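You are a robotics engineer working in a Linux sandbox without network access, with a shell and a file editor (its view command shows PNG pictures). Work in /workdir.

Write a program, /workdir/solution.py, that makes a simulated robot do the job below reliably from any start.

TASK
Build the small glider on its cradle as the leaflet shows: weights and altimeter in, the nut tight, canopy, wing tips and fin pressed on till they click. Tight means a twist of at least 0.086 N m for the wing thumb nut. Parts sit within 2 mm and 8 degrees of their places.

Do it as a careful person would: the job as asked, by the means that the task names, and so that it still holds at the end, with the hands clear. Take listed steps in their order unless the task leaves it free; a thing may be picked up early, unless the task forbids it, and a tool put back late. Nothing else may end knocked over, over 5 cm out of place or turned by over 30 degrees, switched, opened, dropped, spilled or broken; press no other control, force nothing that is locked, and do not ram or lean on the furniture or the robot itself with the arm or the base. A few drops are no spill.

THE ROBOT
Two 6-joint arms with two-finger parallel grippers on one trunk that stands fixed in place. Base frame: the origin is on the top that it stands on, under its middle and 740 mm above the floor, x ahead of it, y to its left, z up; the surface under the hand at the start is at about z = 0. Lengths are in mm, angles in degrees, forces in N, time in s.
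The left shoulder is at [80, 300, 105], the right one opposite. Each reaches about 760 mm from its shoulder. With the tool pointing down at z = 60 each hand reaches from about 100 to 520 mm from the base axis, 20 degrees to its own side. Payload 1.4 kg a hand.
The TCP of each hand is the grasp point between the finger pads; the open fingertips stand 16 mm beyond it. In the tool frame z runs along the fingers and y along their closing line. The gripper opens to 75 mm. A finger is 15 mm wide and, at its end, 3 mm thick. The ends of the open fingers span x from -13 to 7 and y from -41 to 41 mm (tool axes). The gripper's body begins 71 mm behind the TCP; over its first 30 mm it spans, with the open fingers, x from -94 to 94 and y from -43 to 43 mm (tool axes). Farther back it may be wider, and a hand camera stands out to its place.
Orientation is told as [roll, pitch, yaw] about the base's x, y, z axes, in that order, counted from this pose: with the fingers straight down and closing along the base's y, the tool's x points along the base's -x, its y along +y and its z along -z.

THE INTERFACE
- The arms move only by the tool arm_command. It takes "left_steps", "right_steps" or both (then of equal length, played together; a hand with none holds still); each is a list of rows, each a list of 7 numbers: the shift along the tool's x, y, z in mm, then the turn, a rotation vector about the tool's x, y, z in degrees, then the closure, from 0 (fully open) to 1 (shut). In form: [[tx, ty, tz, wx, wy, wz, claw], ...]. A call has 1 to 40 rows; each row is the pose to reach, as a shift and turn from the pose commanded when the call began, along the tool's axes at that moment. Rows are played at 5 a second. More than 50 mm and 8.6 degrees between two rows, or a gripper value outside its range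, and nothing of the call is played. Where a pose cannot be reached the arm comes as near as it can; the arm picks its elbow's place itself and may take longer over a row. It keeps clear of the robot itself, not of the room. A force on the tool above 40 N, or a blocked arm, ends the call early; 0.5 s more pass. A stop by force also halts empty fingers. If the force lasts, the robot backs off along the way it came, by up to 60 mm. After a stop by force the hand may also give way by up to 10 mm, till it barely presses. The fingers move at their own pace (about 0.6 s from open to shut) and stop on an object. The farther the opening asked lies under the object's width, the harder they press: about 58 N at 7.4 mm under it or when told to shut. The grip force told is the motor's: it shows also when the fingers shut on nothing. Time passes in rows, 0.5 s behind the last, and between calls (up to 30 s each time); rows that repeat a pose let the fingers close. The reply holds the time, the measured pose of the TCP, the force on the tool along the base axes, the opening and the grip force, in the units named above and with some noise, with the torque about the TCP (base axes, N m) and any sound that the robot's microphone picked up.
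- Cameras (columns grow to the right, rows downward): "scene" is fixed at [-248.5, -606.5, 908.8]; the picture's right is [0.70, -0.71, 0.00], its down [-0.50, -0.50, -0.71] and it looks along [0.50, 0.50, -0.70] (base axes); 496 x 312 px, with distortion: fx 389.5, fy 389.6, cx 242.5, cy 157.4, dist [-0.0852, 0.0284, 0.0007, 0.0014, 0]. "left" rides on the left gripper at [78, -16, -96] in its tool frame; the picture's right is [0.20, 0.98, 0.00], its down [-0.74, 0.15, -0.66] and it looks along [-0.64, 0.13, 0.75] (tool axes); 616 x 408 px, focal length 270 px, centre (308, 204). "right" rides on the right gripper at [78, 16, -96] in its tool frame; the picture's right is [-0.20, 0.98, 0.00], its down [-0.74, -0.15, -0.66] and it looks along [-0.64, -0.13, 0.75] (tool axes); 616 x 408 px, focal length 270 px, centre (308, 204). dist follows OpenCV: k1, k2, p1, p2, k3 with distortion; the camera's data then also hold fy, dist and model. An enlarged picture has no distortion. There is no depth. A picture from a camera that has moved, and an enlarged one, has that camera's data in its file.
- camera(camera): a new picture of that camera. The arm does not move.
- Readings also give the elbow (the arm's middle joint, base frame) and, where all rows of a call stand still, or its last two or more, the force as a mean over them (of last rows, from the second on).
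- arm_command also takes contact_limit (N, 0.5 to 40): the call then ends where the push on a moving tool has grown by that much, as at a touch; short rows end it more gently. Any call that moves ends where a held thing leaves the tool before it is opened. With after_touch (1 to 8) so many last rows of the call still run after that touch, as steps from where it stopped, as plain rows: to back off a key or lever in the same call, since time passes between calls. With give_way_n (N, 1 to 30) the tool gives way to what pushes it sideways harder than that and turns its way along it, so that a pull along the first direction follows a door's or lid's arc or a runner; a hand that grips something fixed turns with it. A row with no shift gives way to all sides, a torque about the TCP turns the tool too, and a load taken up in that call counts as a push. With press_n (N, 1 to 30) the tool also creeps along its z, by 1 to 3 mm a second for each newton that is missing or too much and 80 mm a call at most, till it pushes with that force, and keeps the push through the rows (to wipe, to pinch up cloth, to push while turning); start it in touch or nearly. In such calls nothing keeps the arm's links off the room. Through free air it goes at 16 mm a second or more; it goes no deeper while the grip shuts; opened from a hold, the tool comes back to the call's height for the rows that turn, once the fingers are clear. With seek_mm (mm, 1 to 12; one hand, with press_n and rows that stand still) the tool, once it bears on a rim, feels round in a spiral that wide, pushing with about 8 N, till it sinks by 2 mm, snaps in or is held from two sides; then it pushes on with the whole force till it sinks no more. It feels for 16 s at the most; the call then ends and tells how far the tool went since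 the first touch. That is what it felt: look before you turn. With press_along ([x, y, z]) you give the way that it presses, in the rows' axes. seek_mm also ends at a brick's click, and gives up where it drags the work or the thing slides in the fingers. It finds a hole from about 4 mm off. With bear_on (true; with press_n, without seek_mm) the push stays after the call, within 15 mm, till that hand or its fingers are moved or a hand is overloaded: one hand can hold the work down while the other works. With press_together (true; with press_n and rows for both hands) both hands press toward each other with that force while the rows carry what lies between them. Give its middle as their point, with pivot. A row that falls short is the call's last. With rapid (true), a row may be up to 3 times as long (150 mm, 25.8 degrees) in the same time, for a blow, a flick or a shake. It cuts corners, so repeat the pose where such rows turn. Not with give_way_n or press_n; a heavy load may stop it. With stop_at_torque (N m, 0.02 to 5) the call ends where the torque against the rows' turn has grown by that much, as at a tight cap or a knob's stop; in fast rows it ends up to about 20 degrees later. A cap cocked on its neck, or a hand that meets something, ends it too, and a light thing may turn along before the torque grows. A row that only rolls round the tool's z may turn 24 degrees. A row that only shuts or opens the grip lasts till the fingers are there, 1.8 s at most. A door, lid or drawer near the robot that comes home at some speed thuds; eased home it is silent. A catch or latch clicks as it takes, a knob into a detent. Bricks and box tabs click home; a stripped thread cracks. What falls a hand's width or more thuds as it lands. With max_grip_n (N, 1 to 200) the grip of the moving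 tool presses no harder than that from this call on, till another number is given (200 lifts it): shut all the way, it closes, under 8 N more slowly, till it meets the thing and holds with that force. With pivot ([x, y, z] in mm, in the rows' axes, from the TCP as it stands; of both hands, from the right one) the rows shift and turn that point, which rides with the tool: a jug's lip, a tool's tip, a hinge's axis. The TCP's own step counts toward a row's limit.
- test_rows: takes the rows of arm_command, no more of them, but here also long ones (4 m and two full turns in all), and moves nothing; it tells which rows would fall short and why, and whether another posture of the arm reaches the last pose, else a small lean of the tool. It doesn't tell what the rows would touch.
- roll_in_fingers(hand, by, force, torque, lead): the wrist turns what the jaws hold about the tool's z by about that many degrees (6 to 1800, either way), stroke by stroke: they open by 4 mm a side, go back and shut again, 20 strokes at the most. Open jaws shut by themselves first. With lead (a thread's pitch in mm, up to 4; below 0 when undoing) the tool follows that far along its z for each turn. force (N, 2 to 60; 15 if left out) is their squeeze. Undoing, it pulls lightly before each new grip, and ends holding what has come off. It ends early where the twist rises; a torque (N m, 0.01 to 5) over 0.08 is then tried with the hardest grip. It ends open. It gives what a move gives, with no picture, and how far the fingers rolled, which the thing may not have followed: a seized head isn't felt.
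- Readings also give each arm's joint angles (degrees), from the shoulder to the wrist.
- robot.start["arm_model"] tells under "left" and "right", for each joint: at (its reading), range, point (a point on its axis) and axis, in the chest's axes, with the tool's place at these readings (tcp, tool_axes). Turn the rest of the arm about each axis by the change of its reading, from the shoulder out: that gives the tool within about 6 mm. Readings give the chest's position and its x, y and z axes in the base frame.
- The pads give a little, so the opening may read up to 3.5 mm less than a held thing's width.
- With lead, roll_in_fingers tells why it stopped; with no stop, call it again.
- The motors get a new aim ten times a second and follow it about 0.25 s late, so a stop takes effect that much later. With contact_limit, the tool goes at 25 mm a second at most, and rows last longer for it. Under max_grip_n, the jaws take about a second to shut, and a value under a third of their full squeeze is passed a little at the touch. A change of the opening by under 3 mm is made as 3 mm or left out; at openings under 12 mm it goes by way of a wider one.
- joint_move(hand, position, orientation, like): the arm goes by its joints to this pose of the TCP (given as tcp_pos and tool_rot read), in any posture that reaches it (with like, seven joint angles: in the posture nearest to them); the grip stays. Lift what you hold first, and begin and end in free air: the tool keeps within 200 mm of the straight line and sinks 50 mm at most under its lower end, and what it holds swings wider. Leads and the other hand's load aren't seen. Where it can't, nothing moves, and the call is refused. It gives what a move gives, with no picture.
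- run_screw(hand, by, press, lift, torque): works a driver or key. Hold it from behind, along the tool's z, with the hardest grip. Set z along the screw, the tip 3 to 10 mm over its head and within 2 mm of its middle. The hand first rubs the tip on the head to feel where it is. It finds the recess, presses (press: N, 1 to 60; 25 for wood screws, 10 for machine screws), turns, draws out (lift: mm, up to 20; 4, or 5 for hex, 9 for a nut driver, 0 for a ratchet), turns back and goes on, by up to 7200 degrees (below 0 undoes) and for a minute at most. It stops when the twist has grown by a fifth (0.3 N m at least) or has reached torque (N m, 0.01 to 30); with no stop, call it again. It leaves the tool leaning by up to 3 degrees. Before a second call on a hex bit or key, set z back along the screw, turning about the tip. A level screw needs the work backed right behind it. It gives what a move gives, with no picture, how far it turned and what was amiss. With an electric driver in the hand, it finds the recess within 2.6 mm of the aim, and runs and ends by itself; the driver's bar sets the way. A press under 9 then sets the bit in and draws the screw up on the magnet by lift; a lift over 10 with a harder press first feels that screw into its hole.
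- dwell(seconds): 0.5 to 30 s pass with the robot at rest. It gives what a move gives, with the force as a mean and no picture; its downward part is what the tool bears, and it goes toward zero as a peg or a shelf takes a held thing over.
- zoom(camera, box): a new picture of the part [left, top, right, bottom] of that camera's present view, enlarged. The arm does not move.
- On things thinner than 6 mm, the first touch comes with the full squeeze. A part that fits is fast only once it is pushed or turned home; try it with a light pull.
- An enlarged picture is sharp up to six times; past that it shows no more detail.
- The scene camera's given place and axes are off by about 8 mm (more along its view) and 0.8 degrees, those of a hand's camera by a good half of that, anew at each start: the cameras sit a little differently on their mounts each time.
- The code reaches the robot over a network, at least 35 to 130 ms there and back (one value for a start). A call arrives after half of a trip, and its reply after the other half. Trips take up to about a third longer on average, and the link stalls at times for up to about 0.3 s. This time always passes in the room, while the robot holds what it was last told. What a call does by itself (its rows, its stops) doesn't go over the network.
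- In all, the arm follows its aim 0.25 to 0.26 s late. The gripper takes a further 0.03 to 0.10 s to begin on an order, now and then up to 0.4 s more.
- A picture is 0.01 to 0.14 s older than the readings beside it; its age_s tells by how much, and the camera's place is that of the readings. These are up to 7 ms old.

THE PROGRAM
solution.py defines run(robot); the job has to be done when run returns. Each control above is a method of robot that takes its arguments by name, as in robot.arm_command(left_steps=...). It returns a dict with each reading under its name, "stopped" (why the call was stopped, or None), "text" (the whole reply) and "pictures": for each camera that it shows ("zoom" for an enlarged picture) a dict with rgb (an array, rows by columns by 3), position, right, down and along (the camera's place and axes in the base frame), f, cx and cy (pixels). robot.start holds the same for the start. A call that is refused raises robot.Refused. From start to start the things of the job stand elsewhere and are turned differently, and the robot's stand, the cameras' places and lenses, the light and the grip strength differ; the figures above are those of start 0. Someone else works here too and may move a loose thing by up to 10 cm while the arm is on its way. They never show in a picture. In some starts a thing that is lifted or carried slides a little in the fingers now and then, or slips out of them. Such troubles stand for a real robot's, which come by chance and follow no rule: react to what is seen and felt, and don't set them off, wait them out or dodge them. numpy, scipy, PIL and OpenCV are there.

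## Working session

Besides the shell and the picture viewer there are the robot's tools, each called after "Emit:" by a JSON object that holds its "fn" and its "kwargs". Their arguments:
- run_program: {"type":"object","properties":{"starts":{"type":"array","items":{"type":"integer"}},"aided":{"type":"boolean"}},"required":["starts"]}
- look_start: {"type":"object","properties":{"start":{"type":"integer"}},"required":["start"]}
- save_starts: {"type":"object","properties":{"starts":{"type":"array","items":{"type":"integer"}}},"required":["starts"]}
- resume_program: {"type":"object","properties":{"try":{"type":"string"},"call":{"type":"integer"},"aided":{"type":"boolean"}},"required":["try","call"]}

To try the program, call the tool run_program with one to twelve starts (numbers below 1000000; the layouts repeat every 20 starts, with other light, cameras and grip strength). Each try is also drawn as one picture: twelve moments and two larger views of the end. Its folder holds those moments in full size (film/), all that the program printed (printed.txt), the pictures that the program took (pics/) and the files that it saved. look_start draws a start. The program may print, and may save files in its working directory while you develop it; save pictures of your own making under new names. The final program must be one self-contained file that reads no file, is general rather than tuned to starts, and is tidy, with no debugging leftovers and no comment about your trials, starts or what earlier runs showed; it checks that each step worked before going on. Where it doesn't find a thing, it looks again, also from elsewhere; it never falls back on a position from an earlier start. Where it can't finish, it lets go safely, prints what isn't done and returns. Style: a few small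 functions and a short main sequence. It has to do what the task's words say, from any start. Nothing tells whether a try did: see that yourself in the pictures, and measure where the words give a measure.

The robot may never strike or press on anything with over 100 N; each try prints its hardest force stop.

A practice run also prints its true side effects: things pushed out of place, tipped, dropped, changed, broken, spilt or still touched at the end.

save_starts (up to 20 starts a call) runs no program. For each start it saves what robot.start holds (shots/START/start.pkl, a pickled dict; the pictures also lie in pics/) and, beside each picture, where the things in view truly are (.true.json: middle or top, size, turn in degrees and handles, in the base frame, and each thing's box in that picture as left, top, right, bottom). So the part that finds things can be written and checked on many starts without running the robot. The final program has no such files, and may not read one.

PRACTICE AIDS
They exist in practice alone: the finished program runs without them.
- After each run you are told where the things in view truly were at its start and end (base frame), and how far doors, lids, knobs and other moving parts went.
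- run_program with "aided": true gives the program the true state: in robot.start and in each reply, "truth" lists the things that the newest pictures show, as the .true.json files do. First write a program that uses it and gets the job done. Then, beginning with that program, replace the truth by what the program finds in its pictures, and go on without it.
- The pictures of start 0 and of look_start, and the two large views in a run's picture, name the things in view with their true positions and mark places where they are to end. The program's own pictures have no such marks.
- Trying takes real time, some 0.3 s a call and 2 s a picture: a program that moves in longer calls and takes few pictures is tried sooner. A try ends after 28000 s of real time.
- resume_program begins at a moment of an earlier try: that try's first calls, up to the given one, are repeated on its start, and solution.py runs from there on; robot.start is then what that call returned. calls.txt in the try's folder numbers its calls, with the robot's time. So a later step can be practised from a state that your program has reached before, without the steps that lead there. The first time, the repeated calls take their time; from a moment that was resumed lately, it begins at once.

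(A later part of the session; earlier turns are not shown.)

```bash
cd /workdir && cat src/a_geom.py src/b_kit.py
```

```text
"""Builds the small glider on its cradle, guided by the two hand cameras.

Lengths are in mm and angles in degrees. Poses are 4x4 matrices in the frame of the rigging board: its origin lies on
the table under the middle of the fuselage, x runs to the tail and z up. A step is a shift and a rotation vector.
"""
import itertools
from contextlib import suppress
from dataclasses import dataclass

import cv2
import numpy as np
from numpy.linalg import inv, norm
from scipy.linalg import block_diag
from scipy.optimize import linprog
from scipy.spatial import ConvexHull
from scipy.spatial.transform import Rotation

X, Y, Z = np.eye(3)
STILL = np.zeros(6)


class Setback(Exception):
    """Something did not go as planned; the step has to be taken up again."""


class Impasse(Exception):
    """The job cannot go on."""


# ------------------------------------------------------------------------------------------------------------- poses

def unit(v):
    return v / np.maximum(norm(v, axis=-1, keepdims=True), 1e-12)


def pose(shift=(0, 0, 0), turn=(0, 0, 0)):
    shift, turn = np.broadcast_arrays(np.array(shift, float), np.array(turn, float))
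    T = np.tile(np.eye(4), shift.shape[:-1] + (1, 1))
    T[..., :3, :3] = Rotation.from_rotvec(np.radians(turn).reshape(-1, 3)).as_matrix().reshape(turn.shape + (3,))
    T[..., :3, 3] = shift
    return T


def turned(axis, angle):
    return pose(turn=np.multiply.outer(angle, axis))


def frame(origin, x, y, z):
    T = pose(origin)
    T[:3, :3] = Rotation.from_matrix(np.transpose([x, y, z])).as_matrix()
    return T


def raised(T, height):
    return pose(np.multiply.outer(height, Z)) @ T


def apply(T, points):
    return points @ np.swapaxes(T[..., :3, :3], -1, -2) + T[..., None, :3, 3]


def nudged(T, step):
    """The pose after a step along the outer axes, turned about its own origin."""
    out = pose(turn=step[..., 3:]) @ T
    out[..., :3, 3] = T[..., :3, 3] + step[..., :3]
    return out


def step_between(A, B):
    R = B[..., :3, :3] @ np.swapaxes(A[..., :3, :3], -1, -2)
    turn = np.degrees(Rotation.from_matrix(R.reshape(-1, 3, 3)).as_rotvec()).reshape(R.shape[:-1])
    return np.concatenate([B[..., :3, 3] - A[..., :3, 3], turn], -1)


def off_line(point, a, b):
    """The distance from the stretch between a and b."""
    share = np.clip(((point - a) * (b - a)).sum(-1) / ((b - a) ** 2).sum(-1), 0, 1)
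    return norm(point - a - share[..., None] * (b - a), axis=-1)


def spread(shift, turn):
    return np.repeat([shift, turn], 3).astype(float)


# ------------------------------------------------------------------------------------------------------------ shapes

HUES = dict(red=(0, 13, 0.4), orange=(19, 13, 0.5), brass=(62, 34, 0.3), tan=(33, 16, 0.25), yellow=(50, 14, 0.4),
            green=(120, 25, 0.3), teal=(176, 16, 0.25), blue=(220, 22, 0.3))  # hue, half width, least saturation
COLOURS = ["line", "plain", "printed", "dark", *HUES]


class Solid:
    """The convex hull of some points, grown by a fillet. Only the edges of exact solids are matched in pictures."""

    def __init__(self, points, colour, fillet=0.0, exact=True):
        self.points, self.colour, self.fillet = np.array(points, float), colour, fillet
        hull = ConvexHull(self.points)
        normals = hull.equations[:, :3]
        self.planes = np.unique(hull.equations.round(5), axis=0) - [0, 0, 0, fillet]
        self.edges = [(*np.delete(face, k), normals[i], normals[j])
                      for i, face in enumerate(hull.simplices) for k, j in enumerate(hull.neighbors[i])
                      if i < j and normals[i] @ normals[j] < 0.99995]
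        self.exact = exact
        self.low, self.high = self.points.min(0) - fillet, self.points.max(0) + fillet
        self.corners = self.points + 0.8 * fillet * np.sign(self.points - (self.low + self.high) / 2)
        self.faces = hull.simplices

    def skin(self, spacing):
        """Points all over the surface."""
        points = [self.corners]
        for face in self.corners[self.faces]:
            n = int(np.ptp(face, axis=0).max() / spacing) + 1
            points.append(np.array([(i, j, n - i - j) for i in range(n + 1) for j in range(n + 1 - i)]) @ face / n)
        points = np.vstack(points)
        return points[np.unique((points / spacing).round(), axis=0, return_index=True)[1]]


class Mark:
    """A line on an upper face: the rim of a hole or a change of colour."""
    colour, fillet, exact, planes = "line", 0.0, True, None

    def __init__(self, points, closed=True):
        self.points = np.array(points, float)
        self.edges = [(i, (i + 1) % len(points), Z, Z) for i in range(len(points) - (not closed))]


class Shape:
    def __init__(self, pieces):
        rows = [(p.points[a], p.points[b], n, m, p.fillet, COLOURS.index(p.colour), p.exact)
                for p in pieces for a, b, n, m in p.edges]
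        self.a, self.b, self.n1, self.n2, self.fillet, self.colour, self.exact = map(np.array, zip(*rows))
        self.crease = (((self.n1 * self.n2).sum(1) < 0.8) & (self.fillet < 0.9)) | (self.colour == 0)
        self.solids = [p for p in pieces if p.planes is not None]
        self.corners = np.vstack([p.corners for p in self.solids])
        self.low, self.high = self.corners.min(0), self.corners.max(0)
        self.middle, self.size = (self.low + self.high) / 2, norm(self.high - self.low)

    def skin(self, spacing):
        return np.vstack([solid.skin(spacing) for solid in self.solids])

    def distance(self, points, reach):
        """How far the points lie outside the shape, up to the reach."""
        out = np.full(points.shape[:-1], float(reach))
        near = ((points > self.low - reach) & (points < self.high + reach)).all(-1)
        points, found = points[near], out[near]
        for solid in self.solids if len(points) else ():
            i = np.flatnonzero(((points > solid.low - reach) & (points < solid.high + reach)).all(1))
            found[i] = np.minimum(found[i], (points[i] @ solid.planes[:, :3].T + solid.planes[:, 3]).max(1))
        out[near] = found
        return out

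    def top(self, T, points):
        """The height of the shape's upper side over or under the points, at the pose T; 0 beside it."""
        heights = np.zeros(len(points))
        for solid in self.solids:
            planes = solid.planes @ inv(T)
            rise = np.where(abs(planes[:, 2]) < 1e-6, 1e-6, planes[:, 2])
            limits = -(points[:, :2] @ planes[:, :2].T + planes[:, 3]) / rise
            high, low = np.where(rise > 0, limits, np.inf).min(1), np.where(rise < 0, limits, -np.inf).max(1)
            heights = np.where(high > low, np.maximum(heights, high), heights)
        return heights

    def hides(self, eye, points, margin):
        """Which points lie behind the shape, grown by the margin, as seen from the eye."""
        hidden = np.zeros(len(points), bool)
        lengths, rays = norm(points - eye, axis=1), unit(points - eye)
        to = np.array([(p.low + p.high) / 2 for p in self.solids]) - eye
        radii = np.array([norm(p.high - p.low) / 2 for p in self.solids]) + 2 * abs(margin)
        along = rays @ to.T
        near = ((to ** 2).sum(1) - along ** 2 < radii ** 2) & (along - radii < lengths[:, None])
        for k in np.flatnonzero(near.any(0)):
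            i, planes = np.flatnonzero(near[:, k] & ~hidden), self.solids[k].planes
            slope = rays[i] @ planes[:, :3].T
            growth = margin - 0.45 * self.solids[k].fillet
            t = -(planes[:, :3] @ eye + planes[:, 3] - growth) / np.where(abs(slope) < 1e-9, 1e-9, slope)
            enter, leave = np.where(slope < 0, t, 0).max(1), np.where(slope < 0, np.inf, t).min(1)
            hidden[i] = enter < np.minimum(leave, lengths[i])
        return hidden

    def outline(self, eye, spacing):
        """Points along the edges that face the eye, about so many radians apart."""
        a, b = self.a, self.b
        ray = (a + b) / 2 - eye
        facing1, facing2 = -(self.n1 * unit(ray)).sum(1), -(self.n2 * unit(ray)).sum(1)
        rim = (facing1 > 0) != (facing2 > 0)
        mirroring = (self.colour == COLOURS.index("teal")) & (np.maximum(facing1, facing2) < 0.5)
        shown = self.exact & ((rim & ~mirroring) | ((facing1 > 0) & self.crease))
        side = np.cross(b - a, ray)
        count = np.minimum(norm(side, axis=1) / (ray ** 2).sum(1) / spacing, 150) * shown
        total = np.cumsum(count)
        marks = np.arange(0.5, total[-1])
        e = np.searchsorted(total, marks)
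        t = (total[e] - marks) / count[e]
        mean, side = unit(self.n1 + self.n2)[e], unit(side)[e]
        side *= np.sign((side * mean).sum(1) + 1e-9)[:, None]
        point = a[e] + t[:, None] * (b - a)[e] + self.fillet[e, None] * np.where(rim[e, None], side, mean)
        return dict(point=point, along=unit(b - a)[e], out=side, colour=self.colour[e], rim=rim[e])


def box(x, y, z, colour, fillet=0.3, exact=True):
    return Solid(list(itertools.product(*[(min(v) + fillet, max(v) - fillet) for v in (x, y, z)])), colour, fillet, exact)


def ring(x, y, z, radius, count=24):
    angles = np.arange(count) * 2 * np.pi / count
    return np.c_[x + radius * np.cos(angles), y + radius * np.sin(angles), np.full(count, z)]


def drum(height, radius, colour, fillet=0.2):
    return Solid(np.r_[ring(0, 0, fillet, radius - fillet), ring(0, 0, height - fillet, radius - fillet)], colour, fillet)


def pin(x, y, foot, top, radius):
    levels = (foot, radius), (top - 1.1 * radius, radius), (top, 0.45 * radius)
    return Solid(np.vstack([ring(x, y, z, r, 12) for z, r in levels]), "plain")


def mirrored(points):
    return [(x, side * y, z) for x, y, z in points for side in (1, -1)]


def oblong(x, y, z):
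    return Mark([(x[0], y[0], z), (x[1], y[0], z), (x[1], y[1], z), (x[0], y[1], z)])


# ----------------------------------------------------------------------------------------------------------- the kit

BOARD_X, BOARD_Y, BOARD_TOP = (-205, 325), (-470, 530), 9.0


def floor_height(points):
    x, y = points[..., 0], points[..., 1]
    return BOARD_TOP * ((x > BOARD_X[0]) & (x < BOARD_X[1]) & (y > BOARD_Y[0]) & (y < BOARD_Y[1]))


def board_shape():
    pieces = [box((-193.2, -181.1), (-11.9, 11.9), (9, 45.6), "blue"), box((181.4, 192.4), (-7.7, 7.7), (9, 55.7), "blue"),
              oblong(BOARD_X, BOARD_Y, BOARD_TOP), box((-156, -114), (-275, -265), (9, 19), "tan", exact=False),
              box((-142, -128), (-117, -103), (9, 19), "tan", exact=False)]
    pieces += [box((x - 0.5, x + 0.5), BOARD_Y, (0, BOARD_TOP), "tan", exact=False) for x in BOARD_X]
    pieces += [box(BOARD_X, (y - 0.5, y + 0.5), (0, BOARD_TOP), "tan", exact=False) for y in BOARD_Y]
    for x, floor, top, inner in (((-144.3, -126.2), 34, 47, 15.6), ((-38.9, -20.8), 34, 47, 15.6), ((109.5, 127.7), 51, 58, 5.1)):
        pieces.append(box(x, (-29.85, 29.85), (9, floor), "blue"))
        pieces += [box(x, (side * inner, side * 29.85), (floor, top), "blue") for side in (1, -1)]
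    for side, tip in ((1, 330.2), (-1, -345.2)):
        pieces += [box((-59.9, -20.2), (side * 152.1, side * 175.7), (9, 74), "blue"),
                   box((45, 115), -265 + side * np.array([105, 115]), (9, 23), "tan"),
                   box((25, 95), 220 + side * np.array([40, 50]), (9, 23), "tan"),
                   box((-87, -43), (tip - 8, tip + 8), (9, 19), "tan", exact=False),
                   box((-72, -46), tip + side * np.array([70, 78]), (9, 44), "tan", exact=False)]
    return Shape(pieces)


def leaflet_shape():
    return Shape([Solid([(x, y, z) for y in (105, 525) for x, z in ((130, 9), (322, 9), (255, 276), (235, 276))], "printed", exact=False)])


def mast_shape():
    return Shape([Solid(np.r_[ring(0, 0, 0, radius, 8), ring(0, 0, top, radius, 8)], "dark", exact=False) for radius, top in ((55, 25), (28, 700))])


def fuselage_shape():
    body = [(-70.45, 12.5, 35.5), (-70.45, 12.5, 72.8), (-9.1, 12.5, 72.8), (-12.1, 12.5, 35.5), (28.15, 12.5, 49.35), (28.15, 12.5, 60.1)]
    nose = [(-154.5, 12.5, 35.5), (-154.5, 12.5, 59.5), (-178.5, 4.5, 48.5), (-178.5, 4.5, 44.5)]
    boom = np.r_[ring(54.6, 0, 29.6, 3.35, 16), ring(54.6, 0, 134.6, 3.35, 16)][:, ::-1]
    return Shape([box((-149.65, -76.6), (-10.56, 10.56), (52, 56), "tan", 0.7), oblong((-105.4, -82.8), (-6.2, 6.2), 56),
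                  Mark(ring(-137.1, 0, 56, 6.35)), Mark(ring(-119.2, 0, 56, 6.35)),
                  box((-156, -69), (-14, 14), (34, 52), "plain", 1.5, exact=False),
                  Solid(mirrored(body), "plain", 1.5), Solid(mirrored(nose), "plain", 1.5, exact=False), Solid(boom, "dark"),
                  pin(-34, 0, 74.3, 95.25, 2.5), pin(-56, 0, 74.3, 81.35, 2), box((131.65, 180), (-9, 9), (57.1, 60.7), "dark"),
                  pin(143.6, 0, 60.7, 71.2, 2), pin(167.6, 0, 60.7, 71.2, 2)])


def wing_shape():
    profile = [(-29, 0), (-29, 1.9), (-22, 6.3), (-10, 7.45), (8, 5.95), (29, 0.8), (29, 0)]
    pieces = [box((-29, 29), (-16, 16), (0, 7.35), "plain"), Mark(ring(-16, 0, 7.35, 2.38)), Mark(ring(6, 0, 7.35, 2.87))]
    for side in (1, -1):
        pieces += [Solid([(x, side * y, z) for x, z in profile for y in (16, 155.8)], "yellow"),
                   box((-29, 29), (side * 155.8, side * 180), (0, 4.2), "plain")]
        pieces += [pin(x, side * 168.1, 4.2, 11.4, 2) for x in (-13, 13)]
        pieces += [Mark([(x, side * y, z + 0.05) for x, z in profile[1:-1]], closed=False) for y in (100, 117.8)]
    return Shape(pieces)


def tip_shape(colour, side):
    root = [(-28, 1.75), (27.3, 1.75), (-25, 6.4), (-12, 9.55), (27.3, 2.95)]
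    end = [(-8.1, 34), (25.4, 34), (-6.1, 36.85), (1.9, 38.75), (25.4, 35.2)]
    blade = [(x, side * y, z) for y, section in ((11.35, root), (94.9, end)) for x, z in section]
    return Shape([box((-28, 28), (-side * 11.5, side * 11.35), (0, 8.45), colour), Solid(blade, colour),
                  Mark(ring(13, 0, 8.45, 2.33)), Mark(ring(-13, 0, 8.45, 2.33))])


def tailplane_shape():
    plate = mirrored([(x, y, z) for x, y in ((-24, 9.9), (-4.1, 80), (24, 80)) for z in (0, 2.6)])
    return Shape([Solid(plate, "yellow"), Mark(ring(12, 0, 2.6, 2.3)), Mark(ring(-12, 0, 2.6, 2.3))])


def fin_shape():
    blade = mirrored([(-23.9, 1.43, 8.8), (23.7, 1.43, 8.8), (6.1, 1.43, 67.7), (28.75, 1.43, 67.7)])
    return Shape([box((-24, 24), (-6.5, 6.5), (0, 8.8), "orange"), Solid(blade, "orange")])


def canopy_shape():
    profile = [(-39.15, 1.2), (39.15, 1.2), (-39.15, 8.15), (-34, 14.7), (-23, 17.15), (0, 18.8), (39.15, 19.85)]
    return Shape([Solid(mirrored([(x, 12.4, z) for x, z in profile]), "teal", 1.2)])


def nut_shape():
    wheel = np.vstack([ring(0, 0, z, radius) for z, radius in ((5, 11.15), (11.6, 11.15), (12.1, 10.55))])
    return Shape([Solid(wheel, "orange", 0.9), drum(4.2, 6.95, "orange"), Mark(ring(0, 0, 13, 2.8))])


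def weight_shape():
    return Shape([Solid(np.vstack([ring(0, 0, z, r) for z, r in ((0, 4.9), (1, 5.9), (25, 5.9), (26, 4.9))]), "brass")])


def finger_shape(side):
    """A finger in the tool's frame, with its inner face at y = 0."""
    sections = (16, -6.2, 5.2, 5.8, 2.5), (-12.5, -27.3, 7, 7.1, 6.6), (-49.3, -51, 8.7, 8.7, 20.2), (-66, -94, 2, 9.2, 25)
    rings = [[(back, 0, z), (front, 0, z), (back, side * thick, z), (outer, side * thick, z)] for z, back, front, outer, thick in sections]
    shape = Shape([Solid(a + b, "dark", exact=k < 2) for k, (a, b) in enumerate(zip(rings, rings[1:]))])
    shape.crease[:] = False
    return shape


def finger_hull(side):
    """The room that a finger takes up."""
    sections = (16, -6.2, 5.8, 2.5), (-49.3, -78, 8.7, 20.7), (-66, -94, 9.2, 25)
    return Solid([(x, side * y, z) for z, back, front, thick in sections for x in (back, front) for y in (0, thick)], "dark")


FINGERS = {side: finger_shape(side) for side in (1, -1)}
HAND_BODY = Shape([box((-94, 10), (-45, 45), (-101, -68), "dark", exact=False),
                   box((-80, -8), (-36, 36), (-215, -101), "dark", exact=False)])


@dataclass
class Grasp:
    tool: np.ndarray  # the tool's pose in the thing's frame
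    width: float
    cost: float


def pinches(point, closing, width, most_lean=40, depths=(4,), cost=0.0, approach=-Z):
    """Grasps that reach as far as the point, leaning about the closing line."""
    grasps = []
    for side, lean, depth in itertools.product((1, -1), range(-most_lean, most_lean + 1, 5), depths):
        back = depth * np.cos(np.radians(lean)) + 6 * abs(np.sin(np.radians(lean)))
        place = frame(point - back * approach, np.cross(side * closing, approach), side * closing, approach)
        price = cost + (min(abs(lean), 50) / 25) ** 2 + (max(depths) - depth) / 3
        grasps.append(Grasp(place @ turned(Y, lean) @ pose((0.6, 0, depth - 16)), width, price))
    return grasps


@dataclass(eq=False)
class Thing:
    name: str
    shape: Shape
    pose: np.ndarray = None
    slack: np.ndarray = None  # how far it may have left that pose, as a step along its slack axes
    colour: str = None
    grasps: list = ()
    twins: np.ndarray = None  # the moves of its own frame that leave it looking the same
    rests: list = ()  # the ways it can lie, as turns from upright
    seat: np.ndarray = None  # its place in the frame of the thing that carries it
    carrier: "Thing" = None
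    entry: float = 0.0  # how far above its seat it first meets its hole or pins
    drop: float = 0.0  # how far above its seat it is let go
    aside: float = 0.0  # how far along x it keeps off its place on the way in
    deeper: float = 0.0  # how much lower than planned the fingers try to get
    tilts: tuple = (0,)  # how far its rear edge may be raised on the way in, for the arm to reach
    button: tuple = None  # where to push on it, if it has to click
    overhangs: bool = False  # a push on it would lift the glider's nose
    proud: float = 0.0  # how far above its seat it rests till it is screwed down
    leeway: float = 0.0  # how much nearer than to other things the hand may come to it
    heading: float = 0.0  # the turn of its slack axes about the vertical
    placed: bool = False
    done: bool = False
    facing: tuple = (0, 0, 0)  # where its x pointed before it was lost
    sighting: tuple = None  # the last picture in which it was found

    def lying(self, rest, place, yaw):
        """Its pose when it lies on the board or the table with its middle over the place."""
        T = turned(Z, yaw) @ rest @ pose(-self.shape.middle)
        return pose((*place[:2], floor_height(place) - apply(T, self.shape.corners)[:, 2].min())) @ T

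    def settled(self, T, things):
        """The pose in which it comes to rest on the things when it is lowered from above the pose T."""
        skin = self.shape.skin(7)
        for _ in range(3):
            points, middle = apply(T, skin), apply(T, self.shape.middle[None])[0]
            ground = np.max([floor_height(points), *[thing.shape.top(thing.pose, points) for thing in things]], 0)
            levers = np.c_[np.ones(len(points)), points[:, :2] - middle[:2]]
            lift, a, b = linprog(X, -levers, points[:, 2] - ground, bounds=[(None, None), (-0.2, 0.2), (-0.2, 0.2)]).x
            T = pose(middle + lift * Z, np.degrees([b, -a, 0])) @ pose(-middle) @ T
        return T

    def yaws(self, rest, step):
        """The turns about the vertical that tell its ways of lying apart."""
        round_thing = len(self.twins) > 8 and abs(rest[2, 2]) > 0.9
        return range(0, 1 if round_thing else 180 if len(self.twins) > 1 else 360, step)

    @property
    def middle(self):
        return apply(self.pose, self.shape.middle[None])[0]

    @property
    def coloured(self):
        return [solid for solid in self.shape.solids if solid.colour == self.colour]

    @property
    def goal(self):
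        return self.carrier.pose @ self.seat

    @property
    def firmness(self):
        """The inverse covariance of its pose."""
        axes = np.kron(np.eye(2), turned(Z, self.heading)[:3, :3])
        return axes / np.maximum(self.slack, 0.01) ** 2 @ axes.T

    def tilted(self, angle):
        """Its pose over the seat, tilted about its front edge."""
        front = pose(self.shape.low[0] * X)
        return self.goal @ front @ turned(Y, -angle) @ inv(front)


LYING = np.array([1.5, 1.5, 0.15, 0.2, 0.2, 3.0])
FLAT = np.array([4.5, 4.5, 0.15, 0.2, 0.2, 9.0])
PERCHED = np.array([4.5, 4.5, 1, 2, 2, 9.0])
MOUNTED = np.array([0.6, 0.6, 0.3, 0.4, 0.2, 0.3])
SEATED = np.array([0.5, 0.5, 1.5, 1, 1, 2])
GRIPPED = np.array([0.7, 1.5, 0.15, 0.4, 0.4, 0.5])  # these three have y along the line on which the fingers close
HELD = np.array([0.35, 0.35, 0.7, 0.4, 1, 0.3])
SLID = np.array([4, 0.4, 4, 0.4, 10, 0.3])


def twins(height, count, flips=True):
    turns = turned(Z, np.arange(count) * 360 / count)
    return np.concatenate([turns, turns @ pose((0, 0, height), 180 * X)]) if flips else turns


def make_kit():
    """The fixtures, and the parts in the leaflet's order. Parts that stand loose have no pose until they are found."""
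    fuselage = Thing("fuselage", fuselage_shape(), pose(), MOUNTED)
    fixtures = [Thing("board", board_shape(), pose(), STILL, leeway=1.2), Thing("leaflet", leaflet_shape(), pose(), STILL), fuselage]
    upright, on_side, on_end, alone = pose(), turned(X, 90), turned(Y, 90), pose()[None]

    def part(name, colour, shape, grasps, seat, entry, home=None, carrier=fuselage, rests=(upright,), twins=alone, **more):
        home = None if home is None else pose(home)
        return Thing(name, shape, home, LYING, colour, grasps, twins, rests, pose(seat), carrier, entry, **more)

    def weight(name, x):
        grasps = pinches(15 * Z, Y, 12, 90, depths=(4, 1.5)) + pinches(13 * Z + 2.5 * X, Z, 26, 0, cost=1, approach=X)
        return part(name, "brass", weight_shape(), grasps, (x, 0, 40), 16,
                    rests=(upright, on_end), twins=twins(26, 24), drop=5)

    def tip(colour, side, y):
        return part(colour + " wing tip", colour, tip_shape(colour, side), pinches(3.7 * Z, X, 56, 25),
                    (0, side * 168.1, 4.2), 7.2, (-65.1, y, 19.1), wing, [turned(X, -side * 22.1)], button=(0, 0, 8.45))

    altimeter = part("altimeter", "red", Shape([box((-11, 11), (-6, 6), (0, 26), "red", 1.2)]),
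                     pinches(15 * Z, Y, 12, 55) + pinches(15 * Z, X, 22, 55, cost=1), (-94.1, 0, 40), 16,
                     rests=(upright, on_side, on_end), twins=twins(26, 2), drop=5)
    grasps = [grasp for x in (0, -18, 18) for grasp in pinches(6 * Z + x * X, Y, 27.5, cost=abs(x) / 9)]
    canopy = part("canopy", "teal", canopy_shape(), grasps, (-113.1, 0, 52), 22, aside=-2, button=(0, 0, 20))
    wing = part("wing", "yellow", wing_shape(), pinches(1.2 * Z, X, 58, 30), (-40, 0, 74.3), 21, (80, -265, 23), drop=1.5)
    washer = part("washer", "dark", Shape([drum(5.05, 11.05, "dark"), Mark(ring(0, 0, 5.05, 2.85))]),
                  pinches(0.2 * Z, Y, 22, 30), (-34, 0, 81.65), 13.6, (-135.1, -110, 19.05), twins=twins(5.05, 24), drop=2)
    nut = part("nut", "orange", nut_shape(), pinches(3 * Z, Y, 24, 45), (-34, 0, 86.7), 8.5, twins=twins(13, 72, False), drop=4, proud=4.8)
    tailplane = part("tailplane", "yellow", tailplane_shape(), pinches(0.3 * Z, X, 48, 45, depths=(1,)),
                     (155.6, 0, 60.7), 10.5, (60, 220, 23), drop=3.5, deeper=2, tilts=(0, 3, 6, 9), overhangs=True)
    grasps = pinches(18 * Z, Y, 2.9, 50) + pinches(2 * X + 36 * Z, Y, 2.9, 50, cost=1)
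    grasps += [grasp for way in (Y, -Y) for grasp in pinches(6.5 * Z + 4.5 * way, X, 48, 50, cost=4, approach=way)]
    fin = part("fin", "orange", fin_shape(), grasps, (155.6, 0, 63.3), 7.9, (-135.1, -269.9, 19),
               rests=turned(X, np.array([0, 94.9, -94.9])), button=(9, 0, 67.7), overhangs=True)
    return fixtures, [weight("front weight", -137.1), weight("rear weight", -119.2), altimeter, canopy, wing, washer, nut,
                      tip("green", 1, 330.2), tip("red", -1, -345.2), tailplane, fin]
```

```bash
cd /workdir && cat src/c_pic.py src/d_arm.py
```

```text
# ---------------------------------------------------------------------------------------------------------- pictures

class Picture:
    def __init__(self, data, grey=None):
        self.f, self.centre = data["f"], np.array([data["cx"], data["cy"]]) - 0.5
        self.read = frame(data["position"], data["right"], data["down"], data["along"])
        self.rgb, self.size = data["rgb"], np.array(data["rgb"].shape[1::-1])
        smooth = cv2.GaussianBlur(self.rgb.astype(np.float32), (0, 0), 0.7)
        self.log = np.log(smooth + 30)
        self.grey = self.white_balance(smooth) if grey is None else grey
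        hue, saturation, value = cv2.split(cv2.cvtColor(smooth / self.grey, cv2.COLOR_RGB2HSV))
        masks = [np.ones_like(hue)] * 3 + [np.clip((0.75 - value) / 0.2, 0, 1)]
        for middle, width, least in HUES.values():
            off = abs((hue - middle + 180) % 360 - 180)
            masks.append(np.clip((width - off) / 6 + 0.5, 0, 1) * np.clip((saturation - least) / 0.15 + 0.5, 0, 1) * (value > 0.15))
        self.masks = np.array(masks)

    @staticmethod
    def white_balance(smooth):
        pixels = smooth[::4, ::4].reshape(-1, 3)
        top = pixels.max(1)
        dull = (pixels.min(1) > 0.6 * top) & (top >= np.percentile(top, 40))
        return np.median(pixels[dull] if dull.any() else pixels, axis=0) + 1

    def project(self, points):
        return points[..., :2] / np.maximum(points[..., 2:], 1.0) * self.f + self.centre

    def ray(self, uv):
        return unit(np.r_[(uv - self.centre) / self.f, 1])

    def inside(self, uv, border=4):
        return ((uv > border) & (uv < self.size - 1 - border)).all(-1)

    def lookup(self, maps, colour, uv):
        u, v = np.moveaxis(np.clip(np.rint(uv), 0, self.size - 1).astype(int), -1, 0)
        return maps[colour, v, u]

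    def silhouette(self, solids, T):
        """The pixels that solids cover at a pose in the camera's frame."""
        canvas = np.zeros(self.size[::-1], np.uint8)
        for solid in solids:
            corners = apply(T, solid.corners)
            ahead, behind = corners[corners[:, 2] > 8], corners[corners[:, 2] <= 8, None]
            if len(ahead):
                cuts = ahead + (behind - ahead) * (8 - ahead[:, 2:]) / (behind[..., 2:] - ahead[:, 2:])
                corners = np.vstack([ahead, *cuts])
                hull = cv2.convexHull(np.clip(self.project(corners) * 8, -1e6, 1e6).round().astype(np.int32))
                cv2.fillConvexPoly(canvas, hull, 1, shift=3)
        return canvas

    def edges_near(self, uv, normal, colour, reach):
        """Offsets and strengths of the picture's edges along each normal."""
        steps = np.arange(-reach - 2, reach + 3.0)
        line = uv[:, None] + steps[:, None] * normal[:, None]
        across = normal[:, None, ::-1] * [1, -1]
        profile = sum(cv2.remap(self.log, (line + k * across).astype(np.float32), None, cv2.INTER_LINEAR,
                                borderMode=cv2.BORDER_REPLICATE) for k in (-1.5, 0, 1.5)) / 3
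        slope = norm(profile[:, 2:] - profile[:, :-2], axis=2)
        before, here, after = slope[:, :-2], slope[:, 1:-1], slope[:, 2:]
        offset = steps[2:-2] + np.clip((after - before) / np.maximum(2 * (2 * here - before - after), 1e-6), -0.5, 0.5)
        strength = np.maximum(here - 0.035, 0)
        strength = strength / (strength + 0.1) * ((here > before) & (here >= after))
        own = self.lookup(self.masks, colour[:, None], line[:, 2:-2] - 2.5 * normal[:, None])
        return offset, strength * (0.2 + 0.8 * own)


def visible_edges(picture, camera, shape, T, blockers, spacing=6):
    """Samples of a shape's visible edges. 'pull' tells how a shift of each moves it across its edge in the picture."""
    s = shape.outline((inv(T) @ camera)[:3, 3], spacing / picture.f)
    local, view = s["point"], inv(camera) @ T
    s["point"], s["seen"] = apply(T, local), apply(view, local)
    s["uv"] = picture.project(s["seen"])
    keep = np.flatnonzero((s["seen"][:, 2] > 30) & (s["seen"][:, 2] < 650) & picture.inside(s["uv"]))
    for other, U, margin in [(shape, T, -0.15), *blockers]:
        if len(keep):
            V = inv(U)
            keep = keep[~other.hides((V @ camera)[:3, 3], apply(V, s["point"][keep]), margin)]
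    s = {key: values[keep] for key, values in s.items()}
    along, out = (picture.project(s["seen"] + 0.2 * s[key] @ view[:3, :3].T) - s["uv"] for key in ("along", "out"))
    normal = unit(along[:, ::-1] * [1, -1])
    s["normal"] = normal * np.where((normal * out).sum(1) < 0, -1, 1)[:, None]
    s["scale"] = picture.f / s["seen"][:, 2]
    deeper = -(s["normal"] * s["seen"][:, :2]).sum(1) / s["seen"][:, 2]
    s["pull"] = np.c_[s["normal"], deeper] * s["scale"][:, None] @ camera[:3, :3].T
    return s


def sensitivity(samples, T):
    """How a step of the pose T moves the samples across their edges."""
    return np.c_[samples["pull"], np.radians(np.cross(samples["point"] - T[:3, 3], samples["pull"]))]


def match(offset, strength, expected, sigma):
    """A soft choice among the edges on each normal: their mean offset, and how sure that match is."""
    weight = strength * np.exp(-0.5 * ((offset - expected[:, None]) / sigma[:, None]) ** 2)
    total = weight.sum(1)
    return (weight * offset).sum(1) / (total + 1e-12), total / (total + 0.15)


def hunt(picture, camera, covariance, points, colours):
    """The camera pose, drawn from a wide prior, that puts the points on the borders of their colours."""
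    borders = np.zeros_like(picture.masks)
    for colour in np.unique(colours):
        mask = cv2.medianBlur((picture.masks[colour] > 0.5).astype(np.uint8), 3)
        borders[colour] = sum(cv2.distanceTransform(m, cv2.DIST_L2, 3) for m in (mask, 1 - mask))
    random, mean, prior = np.random.default_rng(0), STILL, inv(covariance)
    chosen = random.permutation(len(points))[:250]
    points, colours = points[chosen], colours[chosen]
    for count, cap in zip((6000, 2000, 1500, *[800] * 7), (40, 30, 25, 20, 15, 12, 9, 7, 5, 4)):
        steps = random.multivariate_normal(mean, covariance, count)
        uv = picture.project(apply(inv(nudged(camera, steps)), points))
        cost = np.minimum(picture.lookup(borders, colours, uv) / cap, 1)
        shaded = (picture.lookup(picture.masks, COLOURS.index("dark"), uv) > 0.5) & (colours != COLOURS.index("dark"))
        cost = np.where(picture.inside(uv), np.where(shaded, np.minimum(cost, 0.7), cost), 0.7).mean(1)
        best = steps[np.argsort(cost + 0.002 * (steps @ prior * steps).sum(1))[:50]]
        mean, covariance = best[:25].mean(0), 1.3 * np.cov(best.T) + 0.03 * covariance
    return nudged(camera, mean)


def fit(pictures, camera, covariance, things, blockers, levels, start=None, held=None, places=None):
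    """Fits the camera's pose and the things' poses to the edges in pictures taken from one place.

    The held thing and the blockers ride with the camera. The last unknown lets the held thing look a little swollen or
    shrunk, which would else be taken for its distance. Returns the camera's pose and covariance, and the things' poses.
    """
    count = 7 + 6 * len(things)
    prior = block_diag(inv(covariance), *[thing.firmness for thing in things], 1 / 0.3 ** 2)
    x = np.zeros(count)
    x[:6] = 0 if start is None else step_between(camera, start)
    for k, (thing, T) in enumerate(zip(things, places or ()), 1):
        x[6 * k:6 * k + 6] = step_between(thing.pose, camera @ inv(start) @ T if thing is held else T)

    def poses():
        eye = nudged(camera, x[:6])
        ride = eye @ inv(camera)
        return eye, ride, [(ride if t is held else np.eye(4)) @ nudged(t.pose, d) for t, d in zip(things, x[6:-1].reshape(-1, 6))]

    for level in levels:
        eye, ride, places = poses()
        batches, x[-1] = [], 0
        for picture, (k, thing) in itertools.product(pictures, enumerate(things)):
            others = [(t.shape, T, 0.0) for t, T in zip(things, places) if t is not thing]
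            s = visible_edges(picture, eye, thing.shape, places[k], others + [(b, ride @ U, m) for b, U, m in blockers])
            if len(s["uv"]):
                J = np.zeros((len(s["uv"]), count))
                J[:, :6], J[:, 6 + 6 * k:12 + 6 * k] = -sensitivity(s, eye) * (thing is not held), sensitivity(s, places[k])
                J[:, -1] = s["scale"] * s["rim"] * (thing is held)
                sigma = np.clip(level * s["scale"], 0.8, 12)
                edges = picture.edges_near(s["uv"], s["normal"], s["colour"], int(2.5 * sigma.max()) + 1)
                batches.append((J, *edges, sigma, sigma ** 2 + (0.3 * s["scale"]) ** 2))
        change, hessian = np.zeros(count), prior
        for _ in range(5):
            hessian, gradient = prior.copy(), -prior @ x
            for J, offset, strength, sigma, variance in batches:
                residual, sure = match(offset, strength, J @ change, sigma)
                hessian += J.T @ (J * (sure / variance)[:, None])
                gradient += J.T @ (residual * sure / variance)
            change = np.linalg.solve(hessian, gradient)
        x += change
    eye, _, places = poses()
    return eye, inv(hessian)[:6, :6], places


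def agreement(pictures, camera, shape, T, blockers):
    """The share of a shape's outline that the pictures show where it should be, and the number of samples."""
    found = []
    for picture in pictures:
        s = visible_edges(picture, camera, shape, T, blockers, spacing=3)
        if len(s["uv"]):
            sigma = np.maximum(0.4 * s["scale"], 1.0)
            offset, strength = picture.edges_near(s["uv"], s["normal"], s["colour"], int(2 * sigma.max()) + 1)
            near = (strength * (abs(offset) < 1.5 * sigma[:, None])).max(1)
            found += list(np.minimum(near / 0.35, 1)[s["rim"]])
    return np.mean(found or [0.0]), len(found)


# ---------------------------------------------------------------------------------------------------------- the arms

SHOULDER, UPPER_ARM, FOREARM, FOREARM_BEND, WRIST = 20.0, 264.0, 252.25, 13.76, 74.0
TOOL = pose(turn=180 * Y) @ pose((44, 0, 166.3))
LOWEST, HIGHEST = np.array([-145, -88, 22, -88, 2, -118]), np.array([145, 118, 175, 88, 178, 118])
STIFFNESS = np.radians([80, 80, 80, 10, 10, 10]) * 1000  # N mm per degree
FRICTION = np.array([0.25, 0.7, 0.55, 0.3, 0.5, 0.4])  # by how much each joint trails its aim
SHAKE = np.array([0.6, 0, 1, -1, 1, 0.8])  # frees the joints from their friction while the tool nearly keeps its place
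OPEN = 75.0
FINGERTIP = np.array([5.0, 0, 16])


def forward(q):
    """The tool's pose for joint angles, from the arm's base axis at the height of its shoulder."""
    slopes = np.radians(np.cumsum(q[..., 1:4], -1) - [0, FOREARM_BEND, 0])
    links = np.array([UPPER_ARM, FOREARM, WRIST])
    wrist = np.multiply.outer(SHOULDER + np.sin(slopes) @ links, X) + np.multiply.outer(np.cos(slopes) @ links, Z)
    pitch = np.multiply.outer(q[..., 1:4].sum(-1) - 180, Y)
    return turned(Z, q[..., 0]) @ pose(wrist, pitch) @ turned(X, 90 - q[..., 4]) @ turned(Z, -q[..., 5]) @ TOOL


def inverse(T):
    """The joint angles for a pose of the tool; not numbers where the arm is too short."""
    W = T @ inv(TOOL)
    bearing = np.degrees(np.arctan2(W[..., 1, 3], W[..., 0, 3]))
    W = turned(Z, -bearing) @ W
    pitch = np.arctan2(W[..., 0, 2], W[..., 2, 2])
    roll, yaw = np.arcsin(np.clip(-W[..., 1, 2], -1, 1)), np.arctan2(W[..., 1, 0], W[..., 1, 1])
    r, z = W[..., 0, 3] - SHOULDER + WRIST * np.sin(pitch), W[..., 2, 3] + WRIST * np.cos(pitch)
    cosine = (r * r + z * z - UPPER_ARM ** 2 - FOREARM ** 2) / (2 * UPPER_ARM * FOREARM)
    bend = np.arccos(np.where(abs(cosine) < 1, cosine, np.nan))
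    shoulder = np.degrees(np.arctan2(r, z) - np.arctan2(FOREARM * np.sin(bend), UPPER_ARM + FOREARM * np.cos(bend)))
    elbow = np.degrees(bend) + FOREARM_BEND
    return np.stack([bearing, shoulder, elbow, 180 + np.degrees(pitch) - shoulder - elbow,
                     90 - np.degrees(roll), -np.degrees(yaw)], -1)


def joint_room(q):
    """How far the joints are from their nearest stop."""
    return np.nan_to_num(np.minimum(q - LOWEST, HIGHEST - q).min(-1), nan=-99)


def as_pose(step):
    return pose(step[..., :3], step[..., 3:])


class Calibration:
    """A Kalman filter on what lies between an arm's readings and the truth on the board."""
    OFFSETS, SAG, STAND, FLANGE, LOCAL = slice(0, 6), slice(6, 10), slice(10, 16), slice(16, 22), slice(22, 28)
    LOCAL_SPREAD = spread(0.8, 0.3)

    def __init__(self, stand, stand_spread):
        self.x = np.zeros(28)
        self.x[self.STAND] = stand
        self.P = np.diag(np.r_[[2.5] * 6, [2] * 4, stand_spread, spread(1.5, 0.5), self.LOCAL_SPREAD] ** 2)
        self.last = np.zeros(6)

    @classmethod
    def bending(cls, q, x):
        slopes = np.sin(np.radians(np.cumsum(q[..., 1:4], -1) - [0, FOREARM_BEND, 0]))
        loads = np.stack([0.6 * slopes[..., 0] + 0.4 * slopes[..., 1], slopes[..., 1] - 1 + 0.3 * slopes[..., 2],
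                          slopes[..., 2], np.cos(np.radians(q[..., 4]))], -1)
        return x[..., cls.OFFSETS] + (x[..., cls.SAG] * loads) @ np.eye(6)[1:5]

    def tool(self, q, x=None):
        x = self.x if x is None else x
        return as_pose(x[..., self.STAND]) @ forward(q + self.bending(q, x)) @ as_pose(x[..., self.FLANGE] + x[..., self.LOCAL])

    def joints(self, T):
        q = inverse(inv(as_pose(self.x[self.STAND])) @ T @ inv(as_pose(self.x[self.FLANGE] + self.x[self.LOCAL])))
        return q - self.bending(q - self.bending(q, self.x), self.x)

    def jacobian(self, q, mount):
        return step_between(self.tool(q) @ mount, self.tool(q, self.x + 0.01 * np.eye(28)) @ mount).T / 0.01

    def predict(self, q, mount):
        """The camera's pose and its covariance. The local error is forgotten as the arm moves on."""
        keep = np.ones(28)
        keep[self.LOCAL] = kept = 0.95 * np.exp(-norm(q - self.last) / 25)
        self.x, self.P, self.last = self.x * keep, self.P * np.outer(keep, keep), q
        self.P[self.LOCAL, self.LOCAL] += np.diag((1 - kept ** 2) * self.LOCAL_SPREAD ** 2)
        H = self.jacobian(q, mount)
        return self.tool(q) @ mount, H @ self.P @ H.T

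    def correct(self, q, mount, camera, covariance):
        start = self.x
        for _ in range(3):
            H = self.jacobian(q, mount)
            S = H @ self.P @ H.T
            gain = self.P @ H.T @ inv(S)
            self.x = start + gain @ (step_between(self.tool(q) @ mount, camera) + H @ (self.x - start))
        self.P = self.P - gain @ (S - covariance) @ gain.T


class Arm:
    def __init__(self, robot, side, sounds):
        self.robot, self.side, self.sounds, self.sign = robot, side, sounds, 1 if side == "left" else -1
        model = robot.start["arm_model"][side]
        self.base = pose(np.r_[model["point"][0][:2], model["point"][1][2]] + robot.start["chest position"])
        self.calibration = self.grey = None
        self.held = self.width = None
        self.ideal = self.anchor = self.grip = None  # its pose in the tool's frame: as planned, since it last slid, as last seen
        self.origin = self.relay = None  # where it came from, and where it is to be put down
        self.lead = np.zeros(6)  # by how much the aim has to lead the joints, against their load
        self.opening = OPEN
        self.take_in(robot.start)
        self.aim = self.haven = self.q  # the commanded joint angles, now and when the hand was last in free air
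        self.mount = inv(self.base @ self.read) @ Picture(robot.start["pictures"][side]).read

    def take_in(self, reply):
        self.reply = reply
        self.sounds.append(reply.get("heard") or "")
        turn = Rotation.from_euler("xyz", reply[self.side + "_tool_rot"], degrees=True).as_rotvec(degrees=True)
        self.read = inv(self.base) @ pose(reply[self.side + "_tcp_pos"], turn) @ turned(Y, 180)
        self.q = inverse(self.read)
        self.gap, self.force = reply[self.side + "_finger_gap"], np.array(reply[self.side + "_force"])

    @property
    def tool(self):
        return self.calibration.tool(self.q)

    @property
    def stand(self):
        return self.calibration.x[Calibration.STAND][:3]

    def joints(self, T):
        return self.calibration.joints(T)

    def room(self, T):
        """How far the arm stays from its joints' stops and from itself at a pose of the tool; not on the other's ground."""
        q, T = self.joints(T), inv(as_pose(self.calibration.x[Calibration.STAND])) @ T
        bearing, slope = np.radians(q[..., 0]), np.radians(q[..., 1])
        outward = np.multiply.outer(np.cos(bearing), X) + np.multiply.outer(np.sin(bearing), Y)
        shoulder = SHOULDER * outward
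        elbow = shoulder + UPPER_ARM * (np.sin(slope)[..., None] * outward + np.cos(slope)[..., None] * Z)
        camera, body = T[..., :3, :] @ self.mount[:, 3], T[..., :3, :] @ [-44, 0, -90, 1]
        gaps = off_line(camera, -105 * Z, 0 * Z) - 90, off_line(camera, shoulder, elbow) - 55, off_line(body, shoulder, elbow) - 136
        return np.where(-self.sign * T[..., 1, 3] < 470, np.fmin(joint_room(q), np.min(gaps, 0) / 2), -99)

    def jump(self, q):
        """Goes by the joints, which also makes the commanded pose known."""
        T = self.base @ forward(q) @ turned(Y, 180)
        angles = Rotation.from_matrix(T[:3, :3]).as_euler("xyz", degrees=True)
        self.take_in(self.robot.joint_move(hand=self.side, position=T[:3, 3].tolist(), orientation=angles.tolist()))
        self.aim = q

    def play(self, path, opening=None, **options):
        """Commands the joint angles of the path, a row for each."""
        self.opening = self.opening if opening is None else opening
        path = np.array(path)
        if joint_room(path).min() < -1:
            raise Setback("the arm cannot reach there")
        starts = np.vstack([self.aim, path[:-1]])
        steps = step_between(forward(starts), forward(path))
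        counts = np.maximum(norm(steps[:, :3], axis=1) / 47, norm(steps[:, 3:], axis=1) / 8.2).astype(int) + 1
        path = np.vstack([np.linspace(a, b, count + 1)[1:] for a, b, count in zip(starts, path, counts)])
        for first in range(0, len(path), 20):
            rows = step_between(np.eye(4), inv(forward(self.aim)) @ forward(path[first:first + 20]))
            rows = np.c_[rows, np.full(len(rows), 1 - self.opening / OPEN)]
            self.take_in(self.robot.arm_command(**{self.side + "_steps": rows.tolist()}, **options))
            self.aim = path[first + len(rows) - 1]
            if self.reply["stopped"] or "out of reach" in self.reply["text"]:
                self.aim = self.q
                raise Setback(self.reply["stopped"] or "the arm fell short")

    def route(self, *points, pace=1.0):
        """Rows from the present aim through the given joint angles, eased in and out."""
        points = np.array([self.aim, *points])
        fine = np.vstack([np.linspace(a, b, 12) for a, b in zip(points, points[1:])])
        steps = step_between(forward(fine[:-1]), forward(fine[1:]))
        way = np.r_[0, np.cumsum(np.maximum(norm(steps[:, :3], axis=1) / 40, norm(steps[:, 3:], axis=1) / 7.5) + 1e-6)] / pace
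        speeds = np.minimum(np.minimum(ramp := np.arange(1, int(way[-1]) + 4), ramp[::-1]) / 2.5, 1)
        marks = np.cumsum(speeds) / speeds.sum() * way[-1]
        return np.transpose([np.interp(marks, way, angles) for angles in fine.T])

    @property
    def clicked(self):
        """Whether a part has been heard to snap home, and not to pop off again."""
        heard = " ".join(self.sounds)
        return max(heard.rfind("snap"), heard.rfind("click")) > heard.rfind("pop")

    def square(self, thing, grip, centred=False):
        """Takes it that the thing lies flat between the pads, as near to the grip as that allows."""
        thing.pose = self.tool @ nudged(self.ideal, step_between(self.ideal, grip) * [1, not centred, 1, 0, 1, 0])
        thing.heading = np.degrees(np.arctan2(-self.tool[0, 1], self.tool[1, 1]))

    def holds(self, width):
        return max(width - 4.5, 0.4) < self.gap < width + 2.5

    def fingers(self, tool, margin):
        parts = [(shape, tool @ pose(side * self.gap / 2 * Y), margin) for side, shape in FINGERS.items()]
        return parts + [(HAND_BODY, tool, margin)]
```

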